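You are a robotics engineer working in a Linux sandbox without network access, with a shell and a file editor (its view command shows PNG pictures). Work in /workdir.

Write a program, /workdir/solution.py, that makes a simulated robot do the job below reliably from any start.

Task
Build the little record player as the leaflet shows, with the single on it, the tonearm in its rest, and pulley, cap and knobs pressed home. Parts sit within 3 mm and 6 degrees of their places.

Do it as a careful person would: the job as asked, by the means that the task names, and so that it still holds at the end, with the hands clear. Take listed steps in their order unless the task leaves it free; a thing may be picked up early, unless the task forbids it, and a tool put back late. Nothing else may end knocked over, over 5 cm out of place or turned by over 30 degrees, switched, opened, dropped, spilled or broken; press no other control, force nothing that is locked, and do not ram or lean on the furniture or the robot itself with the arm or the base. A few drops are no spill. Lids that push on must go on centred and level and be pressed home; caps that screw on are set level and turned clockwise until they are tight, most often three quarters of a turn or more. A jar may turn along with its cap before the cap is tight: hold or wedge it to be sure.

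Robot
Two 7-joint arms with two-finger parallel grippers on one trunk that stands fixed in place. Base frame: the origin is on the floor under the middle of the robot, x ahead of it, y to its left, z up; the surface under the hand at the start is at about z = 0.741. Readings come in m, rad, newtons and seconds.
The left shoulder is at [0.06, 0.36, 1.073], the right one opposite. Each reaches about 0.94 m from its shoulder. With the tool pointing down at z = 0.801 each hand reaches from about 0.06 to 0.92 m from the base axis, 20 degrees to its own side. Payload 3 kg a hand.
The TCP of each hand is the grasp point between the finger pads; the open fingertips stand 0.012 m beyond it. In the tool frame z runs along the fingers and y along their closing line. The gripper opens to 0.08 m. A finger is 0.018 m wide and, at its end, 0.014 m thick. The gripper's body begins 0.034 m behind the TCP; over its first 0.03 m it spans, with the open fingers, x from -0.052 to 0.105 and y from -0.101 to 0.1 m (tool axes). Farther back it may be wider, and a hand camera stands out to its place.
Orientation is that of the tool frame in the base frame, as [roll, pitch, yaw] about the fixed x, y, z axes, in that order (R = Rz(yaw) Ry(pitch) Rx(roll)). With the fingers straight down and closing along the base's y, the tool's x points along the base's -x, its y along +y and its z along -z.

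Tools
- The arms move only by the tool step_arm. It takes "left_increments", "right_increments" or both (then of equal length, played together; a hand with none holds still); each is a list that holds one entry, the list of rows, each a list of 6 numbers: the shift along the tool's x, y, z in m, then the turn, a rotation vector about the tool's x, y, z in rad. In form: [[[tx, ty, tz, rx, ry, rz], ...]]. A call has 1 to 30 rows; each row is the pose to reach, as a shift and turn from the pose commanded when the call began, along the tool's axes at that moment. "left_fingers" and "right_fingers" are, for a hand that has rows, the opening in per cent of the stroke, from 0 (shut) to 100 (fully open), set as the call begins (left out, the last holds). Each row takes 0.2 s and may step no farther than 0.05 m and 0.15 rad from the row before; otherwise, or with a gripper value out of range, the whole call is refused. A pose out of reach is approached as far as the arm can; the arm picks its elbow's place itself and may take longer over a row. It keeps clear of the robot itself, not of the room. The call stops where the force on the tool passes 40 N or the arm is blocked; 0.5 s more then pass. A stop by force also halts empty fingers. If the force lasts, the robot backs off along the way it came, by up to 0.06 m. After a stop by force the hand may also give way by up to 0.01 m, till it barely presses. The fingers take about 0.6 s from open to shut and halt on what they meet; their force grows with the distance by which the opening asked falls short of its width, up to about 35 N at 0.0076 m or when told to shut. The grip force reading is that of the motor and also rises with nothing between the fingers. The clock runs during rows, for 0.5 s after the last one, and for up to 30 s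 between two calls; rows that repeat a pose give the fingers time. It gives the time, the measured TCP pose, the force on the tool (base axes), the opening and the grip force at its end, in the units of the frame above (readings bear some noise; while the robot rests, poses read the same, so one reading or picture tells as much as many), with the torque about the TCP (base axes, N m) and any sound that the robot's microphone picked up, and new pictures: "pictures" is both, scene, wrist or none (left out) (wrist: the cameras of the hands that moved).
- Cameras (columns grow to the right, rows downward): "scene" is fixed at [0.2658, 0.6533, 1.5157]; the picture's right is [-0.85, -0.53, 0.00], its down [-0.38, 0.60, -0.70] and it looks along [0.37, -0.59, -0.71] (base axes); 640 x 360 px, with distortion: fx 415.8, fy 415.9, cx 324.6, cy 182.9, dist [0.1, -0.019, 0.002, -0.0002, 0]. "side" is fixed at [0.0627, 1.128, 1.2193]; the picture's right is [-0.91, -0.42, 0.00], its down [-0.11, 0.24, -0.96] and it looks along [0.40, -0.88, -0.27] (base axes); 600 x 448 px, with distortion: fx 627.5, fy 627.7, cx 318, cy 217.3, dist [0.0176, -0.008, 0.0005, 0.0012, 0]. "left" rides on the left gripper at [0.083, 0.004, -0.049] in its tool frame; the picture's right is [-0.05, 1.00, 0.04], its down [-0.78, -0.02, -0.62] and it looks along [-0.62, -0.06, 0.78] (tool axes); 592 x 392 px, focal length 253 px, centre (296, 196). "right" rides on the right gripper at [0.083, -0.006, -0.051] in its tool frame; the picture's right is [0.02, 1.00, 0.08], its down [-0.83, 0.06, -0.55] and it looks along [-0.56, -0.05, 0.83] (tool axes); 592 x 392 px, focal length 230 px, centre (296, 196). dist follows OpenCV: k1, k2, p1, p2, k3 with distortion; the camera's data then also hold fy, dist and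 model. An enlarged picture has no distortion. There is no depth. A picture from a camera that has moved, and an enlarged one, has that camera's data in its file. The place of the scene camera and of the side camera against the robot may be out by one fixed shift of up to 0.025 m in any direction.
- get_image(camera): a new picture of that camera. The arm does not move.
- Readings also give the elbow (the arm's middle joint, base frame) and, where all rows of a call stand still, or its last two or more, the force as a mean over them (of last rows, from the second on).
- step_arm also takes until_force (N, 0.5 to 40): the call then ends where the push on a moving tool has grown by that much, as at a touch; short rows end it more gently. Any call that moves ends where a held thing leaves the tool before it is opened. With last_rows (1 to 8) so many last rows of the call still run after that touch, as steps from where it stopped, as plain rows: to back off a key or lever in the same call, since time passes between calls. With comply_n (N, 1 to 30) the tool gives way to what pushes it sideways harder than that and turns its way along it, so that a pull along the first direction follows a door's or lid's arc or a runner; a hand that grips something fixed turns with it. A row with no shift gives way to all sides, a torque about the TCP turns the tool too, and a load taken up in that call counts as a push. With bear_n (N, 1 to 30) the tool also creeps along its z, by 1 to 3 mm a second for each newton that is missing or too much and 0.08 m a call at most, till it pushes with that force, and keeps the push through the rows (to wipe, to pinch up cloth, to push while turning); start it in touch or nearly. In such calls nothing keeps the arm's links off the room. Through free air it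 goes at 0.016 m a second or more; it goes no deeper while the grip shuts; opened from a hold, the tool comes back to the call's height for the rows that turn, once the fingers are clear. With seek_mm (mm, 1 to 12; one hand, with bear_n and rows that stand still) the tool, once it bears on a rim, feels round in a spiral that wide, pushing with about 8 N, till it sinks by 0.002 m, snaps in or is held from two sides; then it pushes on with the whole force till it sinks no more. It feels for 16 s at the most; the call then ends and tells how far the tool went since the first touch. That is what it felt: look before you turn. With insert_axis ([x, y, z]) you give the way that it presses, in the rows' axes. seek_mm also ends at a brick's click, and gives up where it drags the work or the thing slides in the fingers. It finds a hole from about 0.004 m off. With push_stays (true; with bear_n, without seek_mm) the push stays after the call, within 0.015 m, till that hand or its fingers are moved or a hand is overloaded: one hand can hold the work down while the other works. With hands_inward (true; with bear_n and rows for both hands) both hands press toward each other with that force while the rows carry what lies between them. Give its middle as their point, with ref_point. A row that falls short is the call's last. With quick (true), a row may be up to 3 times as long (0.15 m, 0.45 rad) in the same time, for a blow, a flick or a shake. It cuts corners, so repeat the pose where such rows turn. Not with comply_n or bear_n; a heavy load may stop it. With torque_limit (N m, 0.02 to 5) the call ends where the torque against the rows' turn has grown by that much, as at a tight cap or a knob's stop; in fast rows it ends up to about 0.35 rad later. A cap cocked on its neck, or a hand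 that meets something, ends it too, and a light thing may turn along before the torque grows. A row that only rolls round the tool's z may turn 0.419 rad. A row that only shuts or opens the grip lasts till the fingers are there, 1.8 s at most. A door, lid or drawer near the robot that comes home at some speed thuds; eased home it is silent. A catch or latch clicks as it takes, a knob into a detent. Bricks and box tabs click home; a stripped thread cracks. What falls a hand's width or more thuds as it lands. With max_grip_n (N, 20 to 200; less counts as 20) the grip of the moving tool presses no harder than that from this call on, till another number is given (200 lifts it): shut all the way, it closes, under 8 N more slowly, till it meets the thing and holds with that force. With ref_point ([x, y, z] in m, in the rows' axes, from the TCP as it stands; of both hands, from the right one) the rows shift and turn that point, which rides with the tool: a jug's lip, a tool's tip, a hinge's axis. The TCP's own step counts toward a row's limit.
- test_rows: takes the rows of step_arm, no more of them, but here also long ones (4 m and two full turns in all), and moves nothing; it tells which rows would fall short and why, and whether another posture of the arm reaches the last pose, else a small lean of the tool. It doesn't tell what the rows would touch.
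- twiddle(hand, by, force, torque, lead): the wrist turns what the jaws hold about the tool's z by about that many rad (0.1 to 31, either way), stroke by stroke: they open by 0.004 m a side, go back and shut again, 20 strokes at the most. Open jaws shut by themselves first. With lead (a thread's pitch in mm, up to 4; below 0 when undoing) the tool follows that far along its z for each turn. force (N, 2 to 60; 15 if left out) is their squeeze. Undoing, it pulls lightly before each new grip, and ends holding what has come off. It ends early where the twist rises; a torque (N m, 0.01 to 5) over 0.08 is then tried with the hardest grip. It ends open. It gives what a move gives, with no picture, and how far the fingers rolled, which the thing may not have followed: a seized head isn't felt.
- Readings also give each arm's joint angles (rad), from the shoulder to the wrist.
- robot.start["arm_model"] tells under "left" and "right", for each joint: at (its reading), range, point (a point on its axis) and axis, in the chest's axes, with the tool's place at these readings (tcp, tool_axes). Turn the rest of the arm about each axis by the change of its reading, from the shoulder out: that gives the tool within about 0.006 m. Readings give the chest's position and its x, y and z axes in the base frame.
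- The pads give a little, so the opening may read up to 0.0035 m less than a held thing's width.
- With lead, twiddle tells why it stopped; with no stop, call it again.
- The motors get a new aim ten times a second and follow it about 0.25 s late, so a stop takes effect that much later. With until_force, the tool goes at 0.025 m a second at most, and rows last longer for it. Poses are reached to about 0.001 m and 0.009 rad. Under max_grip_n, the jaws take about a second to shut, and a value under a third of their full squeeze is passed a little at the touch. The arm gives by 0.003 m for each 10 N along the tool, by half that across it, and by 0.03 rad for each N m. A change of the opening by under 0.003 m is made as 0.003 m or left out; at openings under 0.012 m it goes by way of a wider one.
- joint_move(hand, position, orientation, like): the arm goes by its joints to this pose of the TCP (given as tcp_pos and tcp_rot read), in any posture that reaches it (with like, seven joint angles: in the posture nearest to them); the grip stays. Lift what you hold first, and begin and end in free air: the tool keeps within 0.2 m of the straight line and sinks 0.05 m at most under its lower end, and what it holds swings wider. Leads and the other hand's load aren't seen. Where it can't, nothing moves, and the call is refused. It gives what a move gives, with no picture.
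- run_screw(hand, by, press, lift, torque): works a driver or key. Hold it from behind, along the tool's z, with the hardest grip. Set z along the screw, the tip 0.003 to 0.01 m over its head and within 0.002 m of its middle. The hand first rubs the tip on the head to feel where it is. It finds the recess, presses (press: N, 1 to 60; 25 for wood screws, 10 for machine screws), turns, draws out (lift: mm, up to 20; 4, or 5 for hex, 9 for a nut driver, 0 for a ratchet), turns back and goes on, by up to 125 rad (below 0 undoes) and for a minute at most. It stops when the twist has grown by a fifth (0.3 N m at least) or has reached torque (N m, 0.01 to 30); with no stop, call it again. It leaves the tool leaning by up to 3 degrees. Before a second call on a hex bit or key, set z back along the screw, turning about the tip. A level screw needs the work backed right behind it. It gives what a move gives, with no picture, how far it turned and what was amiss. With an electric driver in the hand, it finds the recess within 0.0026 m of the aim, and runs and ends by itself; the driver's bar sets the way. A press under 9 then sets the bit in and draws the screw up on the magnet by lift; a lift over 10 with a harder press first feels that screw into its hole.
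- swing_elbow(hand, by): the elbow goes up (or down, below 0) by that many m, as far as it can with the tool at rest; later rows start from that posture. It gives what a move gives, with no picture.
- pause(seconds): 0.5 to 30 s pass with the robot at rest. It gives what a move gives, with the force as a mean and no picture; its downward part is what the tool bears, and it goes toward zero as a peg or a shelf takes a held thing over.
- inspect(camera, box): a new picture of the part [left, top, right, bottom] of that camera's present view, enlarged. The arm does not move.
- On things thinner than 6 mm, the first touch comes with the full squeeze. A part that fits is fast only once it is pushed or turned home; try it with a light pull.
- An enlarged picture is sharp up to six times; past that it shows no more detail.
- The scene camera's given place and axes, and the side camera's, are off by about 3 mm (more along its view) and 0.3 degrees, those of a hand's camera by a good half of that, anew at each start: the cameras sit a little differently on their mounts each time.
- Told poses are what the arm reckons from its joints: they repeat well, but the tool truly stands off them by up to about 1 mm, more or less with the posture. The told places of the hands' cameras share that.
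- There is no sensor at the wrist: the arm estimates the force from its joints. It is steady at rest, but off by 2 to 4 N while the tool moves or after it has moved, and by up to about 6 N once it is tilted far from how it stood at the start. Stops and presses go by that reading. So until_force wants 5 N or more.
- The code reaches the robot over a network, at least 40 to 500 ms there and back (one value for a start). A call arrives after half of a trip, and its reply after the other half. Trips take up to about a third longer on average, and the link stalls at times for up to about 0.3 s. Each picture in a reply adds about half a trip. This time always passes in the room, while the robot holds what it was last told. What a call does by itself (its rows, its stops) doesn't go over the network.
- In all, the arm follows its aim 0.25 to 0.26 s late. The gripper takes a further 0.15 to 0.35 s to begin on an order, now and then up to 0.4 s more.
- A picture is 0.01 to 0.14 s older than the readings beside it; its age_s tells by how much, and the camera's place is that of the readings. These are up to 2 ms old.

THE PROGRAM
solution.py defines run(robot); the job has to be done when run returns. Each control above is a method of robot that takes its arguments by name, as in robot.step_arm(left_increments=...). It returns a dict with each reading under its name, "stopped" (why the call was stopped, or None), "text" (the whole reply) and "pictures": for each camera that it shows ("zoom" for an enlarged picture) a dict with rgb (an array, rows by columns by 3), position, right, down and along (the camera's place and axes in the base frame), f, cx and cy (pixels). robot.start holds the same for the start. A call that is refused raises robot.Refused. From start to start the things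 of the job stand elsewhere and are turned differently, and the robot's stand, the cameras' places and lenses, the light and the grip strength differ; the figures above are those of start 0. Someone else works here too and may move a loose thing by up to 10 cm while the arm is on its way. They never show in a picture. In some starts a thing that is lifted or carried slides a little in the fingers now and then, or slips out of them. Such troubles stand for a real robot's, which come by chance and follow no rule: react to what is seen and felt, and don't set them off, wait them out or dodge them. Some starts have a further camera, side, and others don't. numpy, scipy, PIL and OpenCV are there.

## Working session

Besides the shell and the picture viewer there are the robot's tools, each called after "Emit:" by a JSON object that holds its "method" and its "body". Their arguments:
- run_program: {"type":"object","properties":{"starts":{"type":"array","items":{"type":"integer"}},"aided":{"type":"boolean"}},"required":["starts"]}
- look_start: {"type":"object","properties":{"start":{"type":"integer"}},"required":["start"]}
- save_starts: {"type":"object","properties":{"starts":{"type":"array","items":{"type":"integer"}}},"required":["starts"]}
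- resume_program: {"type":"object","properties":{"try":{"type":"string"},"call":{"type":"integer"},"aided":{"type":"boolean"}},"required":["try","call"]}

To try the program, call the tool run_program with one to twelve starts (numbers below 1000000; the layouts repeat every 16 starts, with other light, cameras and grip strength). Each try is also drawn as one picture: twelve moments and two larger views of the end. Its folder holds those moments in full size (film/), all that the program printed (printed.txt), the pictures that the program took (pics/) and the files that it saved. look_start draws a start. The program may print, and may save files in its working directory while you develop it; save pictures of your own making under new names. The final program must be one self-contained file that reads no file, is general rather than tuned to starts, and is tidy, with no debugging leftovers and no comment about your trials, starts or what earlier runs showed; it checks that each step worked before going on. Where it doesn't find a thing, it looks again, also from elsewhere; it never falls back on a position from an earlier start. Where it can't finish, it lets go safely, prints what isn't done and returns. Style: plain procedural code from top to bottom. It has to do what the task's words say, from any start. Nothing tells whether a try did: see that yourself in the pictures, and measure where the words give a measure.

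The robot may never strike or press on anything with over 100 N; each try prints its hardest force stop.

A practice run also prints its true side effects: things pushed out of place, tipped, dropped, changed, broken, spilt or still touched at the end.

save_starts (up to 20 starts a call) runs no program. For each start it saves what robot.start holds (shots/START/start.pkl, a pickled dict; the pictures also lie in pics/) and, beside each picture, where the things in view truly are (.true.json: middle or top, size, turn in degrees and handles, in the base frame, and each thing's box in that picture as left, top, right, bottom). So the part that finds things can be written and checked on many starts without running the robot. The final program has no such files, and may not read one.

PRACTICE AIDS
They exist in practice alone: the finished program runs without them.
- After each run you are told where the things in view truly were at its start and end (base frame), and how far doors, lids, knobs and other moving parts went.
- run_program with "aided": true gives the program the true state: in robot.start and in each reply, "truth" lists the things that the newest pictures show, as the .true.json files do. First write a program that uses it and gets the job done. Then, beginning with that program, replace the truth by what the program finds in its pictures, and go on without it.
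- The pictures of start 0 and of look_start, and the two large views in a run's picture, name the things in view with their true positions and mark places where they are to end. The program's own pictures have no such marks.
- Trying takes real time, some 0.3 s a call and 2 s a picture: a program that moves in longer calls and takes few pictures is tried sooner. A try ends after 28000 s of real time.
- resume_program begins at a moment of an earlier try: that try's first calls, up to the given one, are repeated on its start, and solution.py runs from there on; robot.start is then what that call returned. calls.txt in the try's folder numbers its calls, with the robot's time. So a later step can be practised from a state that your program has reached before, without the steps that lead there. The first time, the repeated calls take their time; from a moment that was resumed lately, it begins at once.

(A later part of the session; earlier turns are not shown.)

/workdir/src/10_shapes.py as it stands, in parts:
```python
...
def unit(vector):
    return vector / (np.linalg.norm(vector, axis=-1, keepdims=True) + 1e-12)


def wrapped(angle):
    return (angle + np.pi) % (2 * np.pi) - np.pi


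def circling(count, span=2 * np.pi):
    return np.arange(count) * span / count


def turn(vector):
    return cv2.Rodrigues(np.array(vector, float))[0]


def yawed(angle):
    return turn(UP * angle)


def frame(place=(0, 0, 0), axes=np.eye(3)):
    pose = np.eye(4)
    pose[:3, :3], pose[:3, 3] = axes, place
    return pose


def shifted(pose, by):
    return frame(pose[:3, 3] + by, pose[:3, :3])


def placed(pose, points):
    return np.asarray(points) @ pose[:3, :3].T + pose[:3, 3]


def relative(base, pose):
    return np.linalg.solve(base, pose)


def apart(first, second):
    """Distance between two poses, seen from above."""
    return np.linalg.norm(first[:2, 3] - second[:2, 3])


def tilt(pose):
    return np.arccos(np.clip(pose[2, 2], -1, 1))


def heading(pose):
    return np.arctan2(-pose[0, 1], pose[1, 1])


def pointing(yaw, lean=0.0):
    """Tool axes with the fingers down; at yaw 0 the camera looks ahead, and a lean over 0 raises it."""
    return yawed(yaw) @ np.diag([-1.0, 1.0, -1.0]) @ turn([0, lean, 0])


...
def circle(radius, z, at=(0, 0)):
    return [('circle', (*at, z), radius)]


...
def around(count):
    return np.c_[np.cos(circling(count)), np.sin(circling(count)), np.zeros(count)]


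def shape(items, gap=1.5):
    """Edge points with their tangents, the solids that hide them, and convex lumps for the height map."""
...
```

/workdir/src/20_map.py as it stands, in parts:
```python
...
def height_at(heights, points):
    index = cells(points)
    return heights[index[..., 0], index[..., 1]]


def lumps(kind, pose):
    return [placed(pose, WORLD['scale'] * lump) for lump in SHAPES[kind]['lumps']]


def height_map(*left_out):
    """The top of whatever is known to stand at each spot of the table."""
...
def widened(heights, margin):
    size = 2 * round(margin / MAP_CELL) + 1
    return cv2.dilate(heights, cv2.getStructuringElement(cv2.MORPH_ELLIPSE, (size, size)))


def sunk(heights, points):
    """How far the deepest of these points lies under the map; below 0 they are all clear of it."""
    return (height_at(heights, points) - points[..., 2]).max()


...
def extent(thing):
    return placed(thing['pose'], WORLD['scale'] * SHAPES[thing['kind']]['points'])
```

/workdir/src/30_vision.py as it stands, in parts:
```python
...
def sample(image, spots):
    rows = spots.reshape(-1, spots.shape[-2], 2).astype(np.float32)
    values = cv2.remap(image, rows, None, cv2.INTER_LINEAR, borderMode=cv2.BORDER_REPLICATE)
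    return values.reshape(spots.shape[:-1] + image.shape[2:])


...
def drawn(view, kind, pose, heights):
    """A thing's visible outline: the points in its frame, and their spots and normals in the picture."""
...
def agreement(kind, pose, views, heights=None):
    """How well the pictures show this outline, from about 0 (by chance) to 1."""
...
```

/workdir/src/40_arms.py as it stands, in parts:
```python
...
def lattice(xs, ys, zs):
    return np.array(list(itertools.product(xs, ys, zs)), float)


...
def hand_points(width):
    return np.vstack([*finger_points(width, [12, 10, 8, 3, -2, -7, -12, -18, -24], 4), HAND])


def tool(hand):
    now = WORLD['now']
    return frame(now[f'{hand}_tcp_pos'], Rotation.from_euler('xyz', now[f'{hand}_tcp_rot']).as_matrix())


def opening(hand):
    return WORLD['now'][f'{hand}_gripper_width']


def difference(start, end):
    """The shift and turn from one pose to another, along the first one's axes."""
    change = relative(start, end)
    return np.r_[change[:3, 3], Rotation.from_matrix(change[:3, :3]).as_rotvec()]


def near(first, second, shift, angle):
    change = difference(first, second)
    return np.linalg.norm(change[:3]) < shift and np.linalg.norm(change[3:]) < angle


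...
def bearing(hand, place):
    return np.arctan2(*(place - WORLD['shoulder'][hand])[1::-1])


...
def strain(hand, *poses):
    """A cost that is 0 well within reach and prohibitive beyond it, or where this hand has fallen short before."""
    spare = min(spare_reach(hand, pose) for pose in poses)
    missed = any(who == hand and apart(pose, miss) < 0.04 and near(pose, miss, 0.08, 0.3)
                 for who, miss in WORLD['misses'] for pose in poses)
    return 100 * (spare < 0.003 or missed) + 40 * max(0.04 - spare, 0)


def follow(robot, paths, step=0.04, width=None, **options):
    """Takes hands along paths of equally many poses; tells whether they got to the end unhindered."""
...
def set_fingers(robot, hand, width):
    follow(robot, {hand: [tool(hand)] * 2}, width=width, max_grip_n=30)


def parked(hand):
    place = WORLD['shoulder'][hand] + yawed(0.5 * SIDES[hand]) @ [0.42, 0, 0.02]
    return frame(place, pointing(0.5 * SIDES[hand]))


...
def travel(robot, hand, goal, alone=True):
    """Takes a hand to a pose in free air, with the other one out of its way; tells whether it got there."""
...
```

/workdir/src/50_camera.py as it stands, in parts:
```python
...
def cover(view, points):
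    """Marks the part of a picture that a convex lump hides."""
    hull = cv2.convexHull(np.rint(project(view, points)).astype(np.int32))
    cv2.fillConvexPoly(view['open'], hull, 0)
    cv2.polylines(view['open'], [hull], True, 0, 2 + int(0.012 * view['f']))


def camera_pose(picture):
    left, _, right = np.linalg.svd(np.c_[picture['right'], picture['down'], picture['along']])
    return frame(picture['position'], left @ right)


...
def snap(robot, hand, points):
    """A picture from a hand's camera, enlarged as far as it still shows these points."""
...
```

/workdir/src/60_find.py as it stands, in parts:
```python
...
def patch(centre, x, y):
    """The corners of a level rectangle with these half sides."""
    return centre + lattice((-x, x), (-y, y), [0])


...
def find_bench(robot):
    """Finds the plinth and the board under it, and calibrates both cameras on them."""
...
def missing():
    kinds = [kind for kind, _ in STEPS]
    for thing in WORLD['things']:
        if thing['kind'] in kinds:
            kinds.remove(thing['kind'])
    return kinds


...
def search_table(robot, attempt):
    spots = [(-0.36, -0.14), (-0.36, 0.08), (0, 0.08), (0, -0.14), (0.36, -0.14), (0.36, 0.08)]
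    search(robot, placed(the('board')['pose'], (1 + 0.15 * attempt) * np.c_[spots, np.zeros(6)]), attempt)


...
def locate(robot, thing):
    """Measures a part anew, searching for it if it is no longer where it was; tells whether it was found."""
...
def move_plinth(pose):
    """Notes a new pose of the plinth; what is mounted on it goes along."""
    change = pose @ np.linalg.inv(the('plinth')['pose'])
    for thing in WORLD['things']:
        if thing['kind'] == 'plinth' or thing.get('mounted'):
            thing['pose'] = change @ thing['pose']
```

```bash
cd /workdir; cat > src/70_plan.py <<'E'


# ---------------------------------------------------------------- choosing grips

def sizes(thing):
    return WORLD['scale'] * np.array(SIZES[thing['kind']])


def seat_of(thing):
    return the('plinth')['pose'] @ frame(WORLD['scale'] * np.array(thing['seat']))


def room(thing):
    """The height map without a thing, as it is and with two margins."""
    heights = height_map(thing)
    return [heights, widened(heights, 0.003), widened(heights, 0.009)]


def crowding(maps, points):
    """A cost for a hand that comes close to other things, prohibitive where it would meet them."""
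    depths = np.array([sunk(heights, points) for heights in maps])
    return np.clip(depths / 0.002, 0, 1) @ [40, 3, 1] + 2000 * max(depths[0], 0)


def leaning(pose):
    return np.pi - tilt(pose)


def closing_lines(thing):
    """The directions along which the fingers can close on a part, each with its width there."""
    (x, y, z), width = thing['pose'][:3, :3].T, sizes(thing)[0]
    if thing['kind'] == 'tonearm':
        lines = [(x, width)]
    elif thing['kind'] == 'rest':
        lines = [(line, size) for line, size in ((y, width), (x, 1.5 * width)) if abs(line[2]) < 0.72]
    elif abs(z[2]) > 0.97:
        lines = [(unit(np.cross(z, way)), width) for way in around(24)[:12]]
    else:
        lines = [(unit(np.cross(z, UP)), width)] + [(z, -2 * sizes(thing)[3])] * int(abs(z[2]) < 0.2)
    return [(side * line, size) for line, size in lines for side in (1, -1)]


def grips(thing, maps):
    """Ways to take a part, best first, as (cost, hand, tool pose, opening to come down with)."""
    pose, (_, low, high, _, _) = thing['pose'], sizes(thing)
    band = placed(pose, np.outer(np.arange(low, high, 0.0005), UP))
    if pose[2, 2] > 0.97:
        slides = np.unique(np.maximum(high + np.array([-0.002, 0.001, 0.004, 0.006]), low + 0.013))
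    else:
        slides = np.arange(low - 0.003, high + 0.007, 0.002)
    ways = []
    for line, width in closing_lines(thing):
        ahead = unit(np.cross(line, np.cross(line, UP)))
        level = np.c_[np.cross(line, ahead), line, ahead]
        square = np.arctan2(*(-pose[:3, 2] @ level)[::2])
        leans = square + np.array([0, -0.3, 0.3, 0.6]) if pose[2, 2] > 0.97 else np.arange(-0.56, 0.85, 0.08)
        for gap in (0.014, 0.007):
            points = hand_points(width + gap)
            for lean, slide in itertools.product(leans, slides if abs(line @ pose[:3, 2]) < 0.5 else [0]):
                goal = frame(placed(pose, slide * UP), level @ turn([0, lean, 0]))
                goal = shifted(goal, UP * np.clip(sunk(maps[0], placed(goal, points)) + 0.001, 0, 0.014))
                x, _, z = placed(np.linalg.inv(goal), band).T
                contact = 0.5 * np.sum((abs(x) < 7.5) & (z > -6.5) & (z < 11) & (abs(x) + z < 17))
                if contact >= 2.5:
                    cost = crowding(maps, placed(goal, points)) + 20 / contact + 2 * leaning(goal) + 0.01 / gap
                    ways += [(cost + strain(hand, goal, shifted(goal, 0.04 * UP)), hand, goal, width + gap) for hand in SIDES]
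    return sorted(ways, key=lambda way: way[0])


def seatings(thing, hand, grip, maps):
    """Tool poses that put a part, held at grip in the tool's frame, into its seat, as (cost, pose)."""
    seat, points, ways = seat_of(thing), hand_points(sizes(thing)[0] + 0.008), []
    inward = unit(the('plinth')['pose'][:3, 3] - seat[:3, 3])
    for angle in circling({'tonearm': 1, 'rest': 2}.get(thing['kind'], 24)):
        goal = seat @ frame(axes=yawed(angle)) @ np.linalg.inv(grip)
        if leaning(goal) < 0.5:
            ways.append((strain(hand, goal, shifted(goal, 0.05 * UP)) + crowding(maps, placed(goal, points))
                         + 6 * leaning(goal) + 0.2 * (1 + goal[:3, 0] @ inward), goal))
    return ways


def free_spots(thing, heights):
    """Open, flat spots on the felt or the plinth from which a hand can take a part to its seat, as (cost, place)."""
    seat, spots = seat_of(thing)[:3, 3], []
    need = np.linalg.norm(extent(thing) - thing['pose'][:3, 3], axis=1).max() + 0.012
    for base in (the('board')['pose'], the('plinth')['pose']):
        flat = np.abs(heights - base[2, 3]) < 0.001
        clear = cv2.distanceTransform(flat.astype(np.uint8), cv2.DIST_L2, 5) * MAP_CELL
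        for spot in placed(base, lattice(np.arange(-0.36, 0.37, 0.015), np.arange(-0.15, 0.16, 0.015), [0])):
            if height_at(clear, spot) > min(need, 0.05):
                onward = min(strain(hand, *(frame(p, pointing(bearing(hand, p))) for p in (spot, seat))) for hand in SIDES)
                way = np.linalg.norm(spot - seat) + np.linalg.norm(spot - thing['pose'][:3, 3])
                spots.append((onward + 2 * way + 60 * max(need + 0.025 - height_at(clear, spot), 0), spot))
    chosen = []
    for cost, spot in sorted(spots, key=lambda item: item[0]):
        if len(chosen) < 8 and all(np.linalg.norm(spot - other) > 0.07 for _, other in chosen):
            chosen.append((cost, spot))
    return chosen


def stopovers(thing, hand, grip, maps, spots):
    """Tool poses that set a held part down for a new grip, upright if possible and else on its side."""
    width, _, _, foot, _ = sizes(thing)
    points, body, ways = hand_points(max(width, -2 * foot) + 0.008), np.vstack(lumps(thing['kind'], grip)), []
    settles = 0.5 * np.arctan2(width, -2 * foot)
    leans = np.arange(-0.8, 0.81, 0.04)
    tilts = np.array([tilt(frame(axes=pointing(0, lean)) @ grip) for lean in leans])
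    choices = {(leans[k], 8 + 6 * tilts[k]) for limit in (0.5, 0.65, 0.81)
               for k in [np.argmin(tilts + 9 * (abs(leans) > limit))] if tilts[k] < settles}
    if not choices:
        k = np.argmin(abs(tilts - np.pi / 2) + 0.1 * abs(leans) + 9 * (leans < -0.5))
        choices = {(leans[k], 16 + 20 * abs(tilts[k] - np.pi / 2))}
    for (lean, base), (extra, spot), yaw in itertools.product(choices, spots, circling(12)):
        goal = frame(spot - pointing(yaw, lean) @ grip[:3, 3], pointing(yaw, lean))
        goal = shifted(goal, UP * (spot[2] - placed(goal, body)[:, 2].min()))
        cost = base + extra + strain(hand, goal) + crowding(maps, placed(goal, points))
        if base >= 16:
            following = frame(spot + 0.016 * UP, pointing(np.arctan2(*(goal @ grip)[1::-1, 2]), 0.7))
            cost += crowding(maps, placed(following, points)) + min(strain(other, following) for other in SIDES)
        ways.append((cost, goal))
    return ways


def destination(thing, hand, start, grip, maps, spots):
    """Where best to take a part from the tool pose start, as (cost, tool pose, whether that is its seat)."""
    def cheapest(ways, seated):
        return min([(cost + 0.3 * np.linalg.norm(difference(start, goal)[3:]), goal, seated) for cost, goal in ways]
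                   + [(np.inf, start, False)], key=lambda way: way[0])

    direct = cheapest(seatings(thing, hand, grip, maps), True)
    if direct[0] < 9:
        return direct
    return min(direct, cheapest(stopovers(thing, hand, grip, maps, spots), False), key=lambda way: way[0])


def choose_grip(thing, maps, spots):
    """The grip that is best together with what has to follow it, as (hand, tool pose, opening), or None."""
    best, chosen = 45, None
    for cost, hand, goal, width in grips(thing, maps)[:250]:
        if cost >= best:
            break
        cost += destination(thing, hand, goal, relative(goal, thing['pose']), maps, spots)[0]
        cost += 0.1 * abs(heading(goal)) + 2 * sum(near(goal, other, 0.01, 0.2) for other in thing['tried'])
        if cost < best:
            best, chosen = cost, (hand, goal, width)
    log('grip', thing['kind'], best, *(chosen or ()))  #D
    return chosen
E
cat > src/80_handle.py <<'E'


# ---------------------------------------------------------------- handling a part with one hand

def release(robot, hand):
    """Opens the fingers a little and draws the hand back."""
    set_fingers(robot, hand, max(opening(hand), 0.008) + 0.009)
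    WORLD['held'] = None
    back = tool(hand) @ frame(-0.02 * UP)
    follow(robot, {hand: [back, shifted(back, 0.02 * UP)]}, step=0.012)


def take(robot, thing, hand, goal, width):
    """Grips a part and lifts it clear; tells whether it is between the fingers."""
    kind, heights = thing['kind'], height_map(thing, the('board'))
    thing['tried'].append(goal)
    if not travel(robot, hand, shifted(goal, (0.03 - sizes(thing)[3]) * UP)):
        return False
    views = [snap(robot, hand, np.vstack([extent(thing), patch(thing['pose'][:3, 3], 0.025, 0.025)]))]
    pose = fit(kind, thing['pose'], views, 0.002, (0.002, 0.002, 0.0002, 0, 0, 0.02), heights)
    log('before grip', agreement(kind, pose, views, heights), (pose - thing['pose'])[:3, 3] * 1000, dev_error(kind, pose))  #D
    dev_draw('pre', views, [(kind, pose)], heights)  #D
    if agreement(kind, pose, views, heights) < 0.3 or apart(pose, thing['pose']) > 0.004:
        return False
    goal, thing['pose'] = shifted(goal, (pose - thing['pose'])[:3, 3]), pose
    follow(robot, {hand: [shifted(goal, 0.025 * UP)] * 3}, width=width)
    if not follow(robot, {hand: [goal]}, step=0.004, until_force=9) and not near(tool(hand), goal, 0.002, 0.03):
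        follow(robot, {hand: [shifted(goal, 0.04 * UP)]})
        return False
    set_fingers(robot, hand, 0)
    if not width - 0.019 < opening(hand) < width - 0.004:
        release(robot, hand)
        return False
    thing['grip'], WORLD['held'] = relative(tool(hand), pose), thing
    still_held(robot, hand, thing)  #D
    follow(robot, {hand: [shifted(tool(hand), 0.025 * UP)]}, step=0.006)
    return True


def still_held(robot, hand, thing):
    """Measures how a part sits in the fingers now; tells whether it is there."""
    kind, expected = thing['kind'], tool(hand) @ thing['grip']
    if opening(hand) < 0.006:
        thing['pose'] = frame(np.r_[expected[:2, 3], height_at(height_map(thing), expected[:3, 3]) + 0.008])
        return False
    thing['pose'] = expected
    views = [snap(robot, hand, np.vstack([extent(thing), patch(expected[:3, 3], 0.022, 0.022)]))]
    results = []
    for slip in ([0, 0, 0], [0, 0, 3], [0, 0, 6], [3, 0, 2], [-3, 0, 2], [0, 0, -3], [0, 0, 9]):
        pose = fit(kind, shifted(expected, tool(hand)[:3, :3] @ slip / 1000), views, 0.002, (0.002,) * 3 + (0.08,) * 3)
        results.append((agreement(kind, pose, views) + 0.03 * (not results), pose))
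    score, thing['pose'] = max(results, key=lambda result: result[0])
    log('held', np.round([r[0] for r in results], 2), 'change', (relative(tool(hand), thing['pose']) - thing['grip'])[:3, 3] * 1000, np.degrees(tool(hand)[:3, :3].T @ expected[:3, :3] @ difference(expected, thing['pose'])[3:]), dev_error(kind, thing['pose']))  #D
    dev_draw('held', views, [(kind, thing['pose'])], None)  #D
    thing['grip'] = relative(tool(hand), thing['pose'])
    return score > 0.25


def plinth_in_place(robot, hand, thing):
    """Measures the plinth past a held part; tells whether it is where it was."""
    plinth = the('plinth')
    view = snap(robot, hand, patch(seat_of(thing)[:3, 3], 0.1, 0.1))
    for lump in lumps(thing['kind'], thing['pose']):
        cover(view, lump)
    heights = height_map(plinth, thing)
    pose = fit('plinth', plinth['pose'], [view], 0.004, (0.004, 0.004, 0.002, 0.002, 0.002, 0.02), heights)
    pose = frame(pose[:3, 3], yawed(heading(pose))) @ frame(relative(frame(pose[:3, 3], yawed(heading(pose))), pose)[:3, :3] @ thing['seat'] * WORLD['scale'] - np.array(thing['seat']) * WORLD['scale'])
    log('plinth', agreement('plinth', pose, [view], heights), (pose - plinth['pose'])[:3, 3] * 1000, np.degrees(heading(pose) - heading(plinth['pose'])))  #D
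    dev_draw('plinth', [view], [('plinth', pose)], heights)  #D
    if agreement('plinth', pose, [view], heights) < 0.3:
        return False
    move_plinth(pose)
    return True


def insert(robot, hand, thing, goal, rise):
    """Lowers a held part onto its pin by feel, from rise over its seat, where it first meets the pin."""
    follow(robot, {hand: [shifted(goal, (rise + 0.006) * UP), shifted(goal, (rise + 0.003) * UP)]}, step=0.01)
    if not follow(robot, {hand: [shifted(goal, (rise - 0.004) * UP)]}, step=0.001, until_force=8):
        log('MET at', (tool(hand) - goal)[2, 3] * 1000, 'rise', rise * 1000)  #D
    follow(robot, {hand: [goal]}, step=0.002, until_force=20 if thing['kind'] in PRESSED else 10)
    log('down to', (tool(hand) - goal)[:3, 3] * 1000)  #D


def carry(robot, hand, thing):
    """Takes a held part to its seat, or else to a spot where it can be gripped anew, and lets go of it."""
    for _ in range(6):
        if not still_held(robot, hand, thing):
            break
        maps = room(thing)
        cost, goal, seated = destination(thing, hand, tool(hand), thing['grip'], maps, free_spots(thing, maps[0]))
        log('destination', cost, goal, seated)  #D
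        _, _, _, foot, top = sizes(thing)
        rise = top - foot - WORLD['scale'] * thing['seat'][2] if seated else 0.005
        if not near(tool(hand), shifted(goal, (rise + 0.014) * UP), 0.012, 0.15):
            travel(robot, hand, shifted(goal, (rise + 0.014) * UP))
        elif not seated:
            follow(robot, {hand: [shifted(goal, 0.005 * UP), goal]}, step=0.003, until_force=8)
            thing['pose'] = tool(hand) @ thing['grip']
            break
        else:
            before = the('plinth')['pose']
            if plinth_in_place(robot, hand, thing):
                insert(robot, hand, thing, the('plinth')['pose'] @ relative(before, goal), rise)
                thing['pose'] = tool(hand) @ thing['grip']
                break
    release(robot, hand)


def press(robot, thing, force):
    """Presses a part down with the shut fingertips."""
    maps, points = room(thing), hand_points(0)
    top = placed(thing['pose'], -sizes(thing)[3] * UP)
    goals = [frame(top + 0.012 * UP, pointing(yaw)) for yaw in circling(24)]
    hand, goal = min(itertools.product(SIDES, goals), key=lambda way: strain(*way) + 0.2 * abs(heading(way[1]))
                     + apart(tool(way[0]), way[1]) + crowding(maps, placed(way[1], points) - (thing['pose'] - seat_of(thing))[2, 3] * UP))
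    if not travel(robot, hand, shifted(goal, 0.05 * UP)):
        return False
    set_fingers(robot, hand, 0)
    follow(robot, {hand: [shifted(goal, 0.004 * UP)]}, step=0.015)
    pressed = not follow(robot, {hand: [shifted(goal, -0.025 * UP)]}, step=0.00125, until_force=force)
    log('pressed', (tool(hand) - goal)[:3, 3] * 1000)  #D
    follow(robot, {hand: [shifted(tool(hand), 0.05 * UP)]}, step=0.015)
    return pressed
E
cat > src/85_single.py <<'E'


# ---------------------------------------------------------------- the single, between both hands

def rim_holds(thing):
    """Poses for both hands, facing each other, whose open fingers stand against the single's rim, or None."""
    pose, radius, maps = thing['pose'], 87.4 * WORLD['scale'], room(thing)
    to_seat = (seat_of(thing) - pose)[:3, 3]
    points, best, chosen = hand_points(0.06), 60, None
    for angle in bearing('left', pose[:3, 3]) + np.arange(-0.6, 0.61, 0.1):
        total, holds = 0, {}
        for hand, side in SIDES.items():
            ways = []
            for facing, lean in itertools.product((1, -1), np.arange(-0.15, 0.8, 0.05)):
                inward = side * yawed(angle)[:, 0]
                axes = pointing(angle + np.pi * (side * facing > 0), facing * lean)
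                goal = frame(pose[:3, 3] - inward * np.sqrt(radius ** 2 - 0.03 ** 2) - axes @ [0.00875 * facing, 0, 0.004], axes)
                cost = strain(hand, goal, shifted(goal, to_seat)) + 3 * abs(lean - 0.18) + 0.5 * (facing != side)
                ways.append((cost + sum(crowding(maps, placed(goal, points) + shift - 0.005 * inward) for shift in (0, to_seat)), goal))
            cost, holds[hand] = min(ways, key=lambda way: way[0])
            total += cost
        if total < best:
            best, chosen = total, holds
    log('rim holds', best, *(chosen or {}).values())  #D
    return chosen


def glide(robot, starts, shifts, step):
    """Shifts both hands together, starting and ending softly."""
    count = 3 + int(1.6 * max(map(np.linalg.norm, shifts.values())) / step)
    shares = 0.5 - 0.5 * np.cos(np.pi * np.arange(1, count + 1) / count)
    return follow(robot, {hand: [shifted(starts[hand], share * shifts[hand]) for share in shares] for hand in SIDES})


def carry_single(robot, thing):
    """Lifts the single by its rim between both hands and lays it on the platter."""
    holds = rim_holds(thing)
    if holds is None:
        return
    across = unit((holds['right'] - holds['left'])[:3, 3] * [1, 1, 0])

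    def posed(squeeze, shift):
        return {hand: shifted(holds[hand], side * squeeze * across + shift) for hand, side in SIDES.items()}

    def go(squeeze, shift, step):
        starts = {hand: tool(hand) for hand in SIDES}
        return glide(robot, starts, {hand: (pose - starts[hand])[:3, 3] for hand, pose in posed(squeeze, shift).items()}, step)

    def together(shift, step):
        return glide(robot, {hand: tool(hand) for hand in SIDES}, {hand: shift for hand in SIDES}, step)

    for hand in ('right', 'left'):
        if not travel(robot, hand, posed(-0.007, 0.06 * UP)[hand], alone=hand == 'right'):
            return
        set_fingers(robot, hand, 0.06)
    go(-0.007, 0 * UP, 0.012)
    go(0, 0 * UP, 0.004)
    glide(robot, {hand: tool(hand) for hand in SIDES}, {hand: 0.0025 * side * across for hand, side in SIDES.items()}, 0.002)
    to_seat = (seat_of(thing) - thing['pose'])[:3, 3]
    lift = to_seat[2] + 0.05
    together(lift * UP, 0.008)
    together(to_seat * [1, 1, 0], 0.025)
    together(-0.049 * UP, 0.006)
    glide(robot, {hand: tool(hand) for hand in SIDES}, {hand: -0.009 * side * across for hand, side in SIDES.items()}, 0.004)
    together(0.06 * UP, 0.02)
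    thing['pose'] = seat_of(thing)
E
cat > src/90_job.py <<'E'


# ---------------------------------------------------------------- the job

def misplacement(thing):
    """How far a part is from its seat: sideways, in height, and by what angle."""
    seat, pose = seat_of(thing), thing['pose']
    fold = {'tonearm': 1, 'rest': 2}.get(thing['kind'])
    twist = abs(wrapped(fold * (heading(pose) - heading(seat)))) / fold if fold else 0
    return apart(seat, pose), (pose - seat)[2, 3], max(tilt(pose), twist)


def mount(robot, thing):
    """Brings a part into its seat, looking after every move; tells whether it was seen there."""
    pressed = False
    for _ in range(9):
        if not locate(robot, thing):
            return False
        aside, above, angle = misplacement(thing)
        log('== ' + thing['kind'], 'aside', aside * 1000, 'above', above * 1000, 'angle', np.degrees(angle))  #D
        on_pin = aside < 0.003 and angle < 0.14 and above < 0.012
        if on_pin and thing['kind'] in PRESSED and not (pressed and above < 0.002):
            pressed = press(robot, thing, 30)
        elif on_pin and above < 0.0025:
            return True
        elif thing['kind'] == 'single':
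            carry_single(robot, thing)
        else:
            maps = room(thing)
            way = choose_grip(thing, maps, free_spots(thing, maps[0]))
            if way is None:
                return False
            if take(robot, thing, *way):
                carry(robot, way[0], thing)
    return False


def begin(robot):
    start = robot.start
    WORLD.clear()
    WORLD.update(now=start, scale=0.00096, table=0.741, things=[], misses=[], held=None, camera={}, shoulder={})
    for hand in SIDES:
        picture = start['pictures'][hand]
        WORLD['shoulder'][hand] = np.add(start['chest position'], start['arm_model'][hand]['point'][1])
        WORLD['camera'][hand] = {'mount': relative(tool(hand), camera_pose(picture)), 'correction': np.eye(4),
                                 'f': picture['f'], 'centre': np.array([picture['cx'], picture['cy']]),
                                 'size': np.array(picture['rgb'].shape[1::-1])}


def build(robot):
    """Goes through the leaflet's steps; returns how many of them are done."""
    if not find_bench(robot):
        return 0
    for attempt in range(3):
        if missing():
            search_table(robot, attempt)
    log('missing', missing())  #D
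    for done, (kind, seat) in enumerate(STEPS):
        loose = [thing for thing in WORLD['things'] if thing['kind'] == kind and not thing.get('mounted')]
        if not loose:
            return done
        thing = max(loose, key=lambda thing: thing['pose'][1, 3])
        thing.update(seat=seat, tried=[])
        if not mount(robot, thing):
            return done
        thing['mounted'] = True
    return len(STEPS)


def run(robot):
    robot = dev_wrap(robot)  #D
    begin(robot)
    done = build(robot)
    for hand in SIDES:
        travel(robot, hand, parked(hand), alone=False)
    dev_end(robot)  #D
    if done < len(STEPS):
        print('Not done, these parts are not in their seats:', ', '.join(kind for kind, _ in STEPS[done:]))
    else:
        print('The record player is built.')
E
cat > dev/hooks.py <<'E'

import time, traceback, pickle
DEV = {'log': None, 'truth': {}, 'n': 0, 'calls': 0, 't0': time.time(), 'pics': 0, 'fresh': []}
DNAMES={'record player plinth':'plinth','idler wheel':'idler','white bearing ring':'ring','spoked platter':'platter','yellow single adaptor':'adaptor','vinyl single':'single','arm pillar':'pillar','red arm rest':'rest','tonearm':'tonearm','brass counterweight':'weight','motor pulley':'pulley','steel pivot cap':'cap','cream knob':'knob'}
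def dev_fmt(x):
    if isinstance(x, np.ndarray) and x.shape == (4, 4):
        t = np.degrees(tilt(x)); return '<%.1f %.1f %.1f y%.0f t%.1f>' % (*(x[:3, 3] * 1000), np.degrees(heading(x)), t)
    if isinstance(x, np.ndarray): return '[' + ' '.join('%.3g' % round(v, 2) for v in x.ravel()) + ']'
    if isinstance(x, (float, np.floating)): return '%.3g' % round(x, 4)
    return str(x)
def log(*a):
    if DEV['log'] is None: DEV['log'] = open('log.txt', 'w')
    print('#%d t%.0f' % (DEV['calls'], WORLD.get('now', {}).get('clock', 0)), *map(dev_fmt, a), file=DEV['log'], flush=True)
def dev_reply(paths):
    r = WORLD['now']
    ex = [l for l in r['text'].split('\n') if l.strip() and not l.startswith(('left_', 'right_', 'chest', 'clock', 'truth')) and 'joints allow' not in l]
    for h in paths:
        log('   mv', h[0], tool(h), 'err', (tool(h) - paths[h][-1])[:3, 3] * 1000, 'F', np.array(r[h + '_wrist_force']), 'w%.1f g%.0f' % (opening(h) * 1000, r[h + '_finger_force']), *[e[:230] for e in ex])
def dev_error(kind, pose):
    c = [t for t in DEV['fresh'] if DNAMES.get(t['name']) == kind and 'size' in t]
    if not c: return ''
    p = placed(pose, np.array([5, -56.2, 3]) * WORLD['scale']) if kind == 'tonearm' else pose[:3, 3]
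    t = min(c, key=lambda t: np.linalg.norm(p - t['centre']))
    return 'TRUEERR ' + dev_fmt(((p - t['centre']) * 1000).round(1)) + ' tilt %s' % t['tilt']
def dev_draw(tag, views, items, heights):
    ims = []
    for v in views:
        im = v['rgb'][..., ::-1].copy()
        for k, p in items:
            _, sp, n, _ = drawn(v, k, p, heights)
            if len(sp) < 2: continue
            g = (sample(v['edges'], sp) * np.c_[n[:, 0] ** 2 - n[:, 1] ** 2, 2 * n[:, 0] * n[:, 1]]).sum(1)
            for a, b in zip(sp, g): cv2.circle(im, tuple(int(x) for x in a * 16), 12, (0, 255, 0) if b > 0.4 else (0, 0, 255), -1, cv2.LINE_AA, 4)
        ims.append(im)
    DEV['n'] += 1
    for i, im in enumerate(ims): cv2.imwrite('o%03d_%03d_%s_%s%d.jpg' % (DEV['calls'], DEV['n'], tag, items[0][0], i), im)
    with open('views.pkl', 'ab') as f:
        pickle.dump({'call': DEV['calls'], 'tag': tag, 'items': items, 'scale': WORLD['scale'], 'table': WORLD['table'], 'things': WORLD['things'], 'camera': WORLD['camera'], 'shoulder': WORLD['shoulder'], 'tools': {h: tool(h) for h in SIDES},
                     'views': [{**v, 'edges': None, 'rgb': cv2.imencode('.jpg', v['rgb'], [1, 96])[1], 'open': cv2.imencode('.png', v['open'])[1]} for v in views]}, f)
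class DevRobot:
    def __init__(self, robot): self.r = robot; self.start = robot.start; self.Refused = robot.Refused
    def __getattr__(self, name):
        def call(**kw):
            r = getattr(self.r, name)(**kw); DEV['calls'] += 1; DEV['pics'] += name == 'inspect'
            if r.get('truth') is not None: DEV['fresh'] = r['truth']
            return r
        return call
def dev_wrap(robot):
    return DevRobot(robot)
def dev_end(robot):
    print('calls', DEV['calls'], 'pics', DEV['pics'], 'real %.0f cpu %.0f' % (time.time() - DEV['t0'], time.process_time()))
E
cat > dev/build.py <<'E'
import glob,sys
s=''.join(open(f).read() for f in sorted(glob.glob('/workdir/src/[0-9]*.py')))
if 'final' in sys.argv: s=''.join(l for l in s.splitlines(True) if not l.rstrip().endswith('#D'))
else:
    s+=open('/workdir/dev/hooks.py').read()
    for f in sys.argv[1:]: s+=open(f).read()
compile(s,'solution.py','exec')
open('/workdir/solution.py','w').write(s); print(len(s.splitlines()),'lines')
E
python dev/build.py
```

```text
1395 lines
```

Emit:
{"method": "run_program", "body": {"starts": [4], "aided": true}}

```text
start 4: the program ran to its end; ended at 1168 s after 549 calls; force stops 0; side effects: none; picture: runs/009_start4/film.png
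truly, at the start (base frame, m): record player plinth middle [0.671, 0.002, 0.803], turned -91.0 degrees; idler wheel middle [0.486, -0.018, 0.76], turned 64.0 degrees; white bearing ring middle [0.549, 0.206, 0.759], turned -160.0 degrees; spoked platter middle [0.68, 0.324, 0.763], turned 178.0 degrees; yellow single adaptor middle [0.512, 0.187, 0.762], turned -34.0 degrees; vinyl single middle [0.678, -0.28, 0.79], turned -83.0 degrees; arm pillar middle [0.559, -0.219, 0.77], turned -138.0 degrees; red arm rest middle [0.458, -0.171, 0.765], turned 129.0 degrees; tonearm middle [0.509, 0.017, 0.778], turned 179.0 degrees; brass counterweight middle [0.63, -0.174, 0.762], turned 42.0 degrees; motor pulley middle [0.569, 0.301, 0.762], turned -12.0 degrees; steel pivot cap middle [0.554, -0.308, 0.763], turned 154.0 degrees; cream knob middle [0.495, -0.16, 0.763], turned -79.0 degrees; cream knob middle [0.609, -0.385, 0.763], turned -66.0 degrees; record player project board middle [0.627, -0.005, 0.77], turned -91.0 degrees
truly, at the end (base frame, m): record player plinth middle [0.671, 0.002, 0.803], turned -91.0 degrees; idler wheel middle [0.739, -0.029, 0.812], turned 137.0 degrees; white bearing ring middle [0.672, 0.04, 0.802], turned -160.0 degrees; spoked platter middle [0.672, 0.04, 0.814], turned 179.0 degrees; yellow single adaptor middle [0.672, 0.04, 0.827], turned -37.0 degrees; vinyl single middle [0.672, 0.041, 0.822], turned -82.0 degrees; arm pillar middle [0.731, -0.099, 0.813], turned -139.0 degrees; red arm rest middle [0.646, -0.097, 0.818], turned 89.0 degrees; tonearm middle [0.493, 0.014, 0.775], turned -163.0 degrees; brass counterweight middle [0.63, -0.174, 0.762], turned 42.0 degrees; motor pulley middle [0.741, -0.051, 0.811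], turned 58.0 degrees; steel pivot cap middle [0.554, -0.308, 0.763], turned 154.0 degrees; cream knob middle [0.495, -0.16, 0.763], turned -79.0 degrees; cream knob middle [0.609, -0.385, 0.763], turned -66.0 degrees
calls 549 pics 178 real 1165 cpu 103
Not done, these parts are not in their seats: tonearm, cap, weight, knob, knob
```

```bash
cd /workdir; ls; ls runs; ls runs/009_start4 | head -80; wc -l src/*.py; grep -n "==" runs/009_start4/log.txt | head -50
```

```text
dev
pics
runs
shots
solution.py
src
start0
view
002_start0
003_start0
005_start0
006_start106
006_start98
006_start99
007_start100
007_start101
007_start102
007_start103
007_start104
007_start105
007_start107
007_start108
007_start109
007_start110
007_start111
007_start97
008_start0
008_start5
009_start4
calls.txt
film
film.png
log.txt
o071_001_id_platter0.jpg
o071_001_id_platter1.jpg
o076_002_id_single0.jpg
o076_002_id_single1.jpg
o080_003_id_tonearm0.jpg
o080_003_id_tonearm1.jpg
o084_004_id_idler0.jpg
o084_004_id_idler1.jpg
o088_005_id_weight0.jpg
o088_005_id_weight1.jpg
o093_006_id_adaptor0.jpg
o093_006_id_adaptor1.jpg
o097_007_id_ring0.jpg
o097_007_id_ring1.jpg
o102_008_id_cap0.jpg
o102_008_id_cap1.jpg
o106_009_id_knob0.jpg
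o106_009_id_knob1.jpg
o110_010_id_knob0.jpg
o110_010_id_knob1.jpg
o114_011_id_rest0.jpg
o114_011_id_rest1.jpg
o119_012_id_pulley0.jpg
o119_012_id_pulley1.jpg
o124_013_id_pillar0.jpg
o124_013_id_pillar1.jpg
o129_014_id_ring0.jpg
o129_014_id_ring1.jpg
o131_015_pre_ring0.jpg
o141_016_id_ring0.jpg
o141_016_id_ring1.jpg
o143_017_pre_ring0.jpg
o153_018_id_ring0.jpg
o153_018_id_ring1.jpg
o155_019_pre_ring0.jpg
o165_020_id_ring0.jpg
o165_020_id_ring1.jpg
o167_021_pre_ring0.jpg
o177_022_id_ring0.jpg
o177_022_id_ring1.jpg
o179_023_pre_ring0.jpg
o189_024_id_ring0.jpg
o189_024_id_ring1.jpg
o191_025_pre_ring0.jpg
o195_026_held_ring0.jpg
o197_027_held_ring0.jpg
o199_028_held_ring0.jpg
o200_029_plinth_plinth0.jpg
o210_030_id_ring0.jpg
o210_030_id_ring1.jpg
o214_031_id_pulley0.jpg
o214_031_id_pulley1.jpg
o216_032_pre_pulley0.jpg
o220_033_held_pulley0.jpg
o222_034_held_pulley0.jpg
o225_035_held_pulley0.jpg
o233_036_id_pulley0.jpg
o233_036_id_pulley1.jpg
o237_037_pre_pulley0.jpg
o241_038_held_pulley0.jpg
o243_039_held_pulley0.jpg
o245_040_held_pulley0.jpg
o246_041_plinth_plinth0.jpg
o256_042_id_pulley0.jpg
o256_042_id_pulley1.jpg
o266_043_id_pulley0.jpg
o266_043_id_pulley1.jpg
o270_044_id_idler0.jpg
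o270_044_id_idler1.jpg
o272_045_pre_idler0.jpg
o276_046_held_idler0.jpg
o278_047_held_idler0.jpg
o280_048_held_idler0.jpg
o281_049_plinth_plinth0.jpg
o291_050_id_idler0.jpg
o291_050_id_idler1.jpg
  213 src/10_shapes.py
   46 src/20_map.py
  181 src/30_vision.py
  139 src/40_arms.py
   83 src/50_camera.py
  265 src/60_find.py
  147 src/70_plan.py
  124 src/80_handle.py
   66 src/85_single.py
   80 src/90_job.py
 1344 total
119:#129 t306 == ring aside 207 above -41.1 angle 1.1
132:#141 t328 == ring aside 207 above -41.4 angle 2.3
145:#153 t351 == ring aside 206 above -41.1 angle 0.774
158:#165 t377 == ring aside 207 above -40.6 angle 1.29
171:#177 t398 == ring aside 207 above -41.3 angle 3.6
184:#189 t423 == ring aside 207 above -41.4 angle 0.569
209:#210 t459 == ring aside 1.13 above 1.55 angle 0.871
213:#214 t465 == pulley aside 397 above -46.7 angle 90
235:#233 t511 == pulley aside 167 above -2.32 angle 1.93
262:#256 t556 == pulley aside 2.27 above 2.09 angle 0.4
273:#266 t578 == pulley aside 2.68 above 1.38 angle 0.281
277:#270 t584 == idler aside 255 above -50.4 angle 1.21
302:#291 t619 == idler aside 1.65 above 2.1 angle 1.13
307:#296 t631 == platter aside 282 above -50.9 angle 0.76
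332:#317 t668 == platter aside 0.468 above -0.184 angle 0.503
336:#321 t674 == adaptor aside 218 above -64.9 angle 0.519
361:#342 t707 == adaptor aside 0.131 above 1 angle 0.551
366:#347 t720 == single aside 321 above -31.5 angle 0.553
395:#367 t780 == single aside 0.838 above 0.361 angle 0.777
401:#373 t794 == rest aside 201 above -50.1 angle 40
429:#397 t843 == rest aside 1.25 above 1.92 angle 0.433
433:#401 t849 == pillar aside 212 above -41.2 angle 0.611
458:#422 t891 == pillar aside 1.05 above 1.14 angle 0.355
462:#426 t898 == tonearm aside 229 above -56.4 angle 89.8
475:#438 t922 == tonearm aside 229 above -56.4 angle 89.8
501:#466 t980 == tonearm aside 230 above -54.9 angle 71.4
514:#478 t1006 == tonearm aside 229 above -56.2 angle 71
527:#490 t1032 == tonearm aside 230 above -55.4 angle 71.6
540:#502 t1056 == tonearm aside 229 above -55.8 angle 72
553:#514 t1082 == tonearm aside 230 above -55.2 angle 71.7
567:#527 t1113 == tonearm aside 229 above -56.5 angle 71.6
581:#540 t1145 == tonearm aside 230 above -55.2 angle 71.7
```

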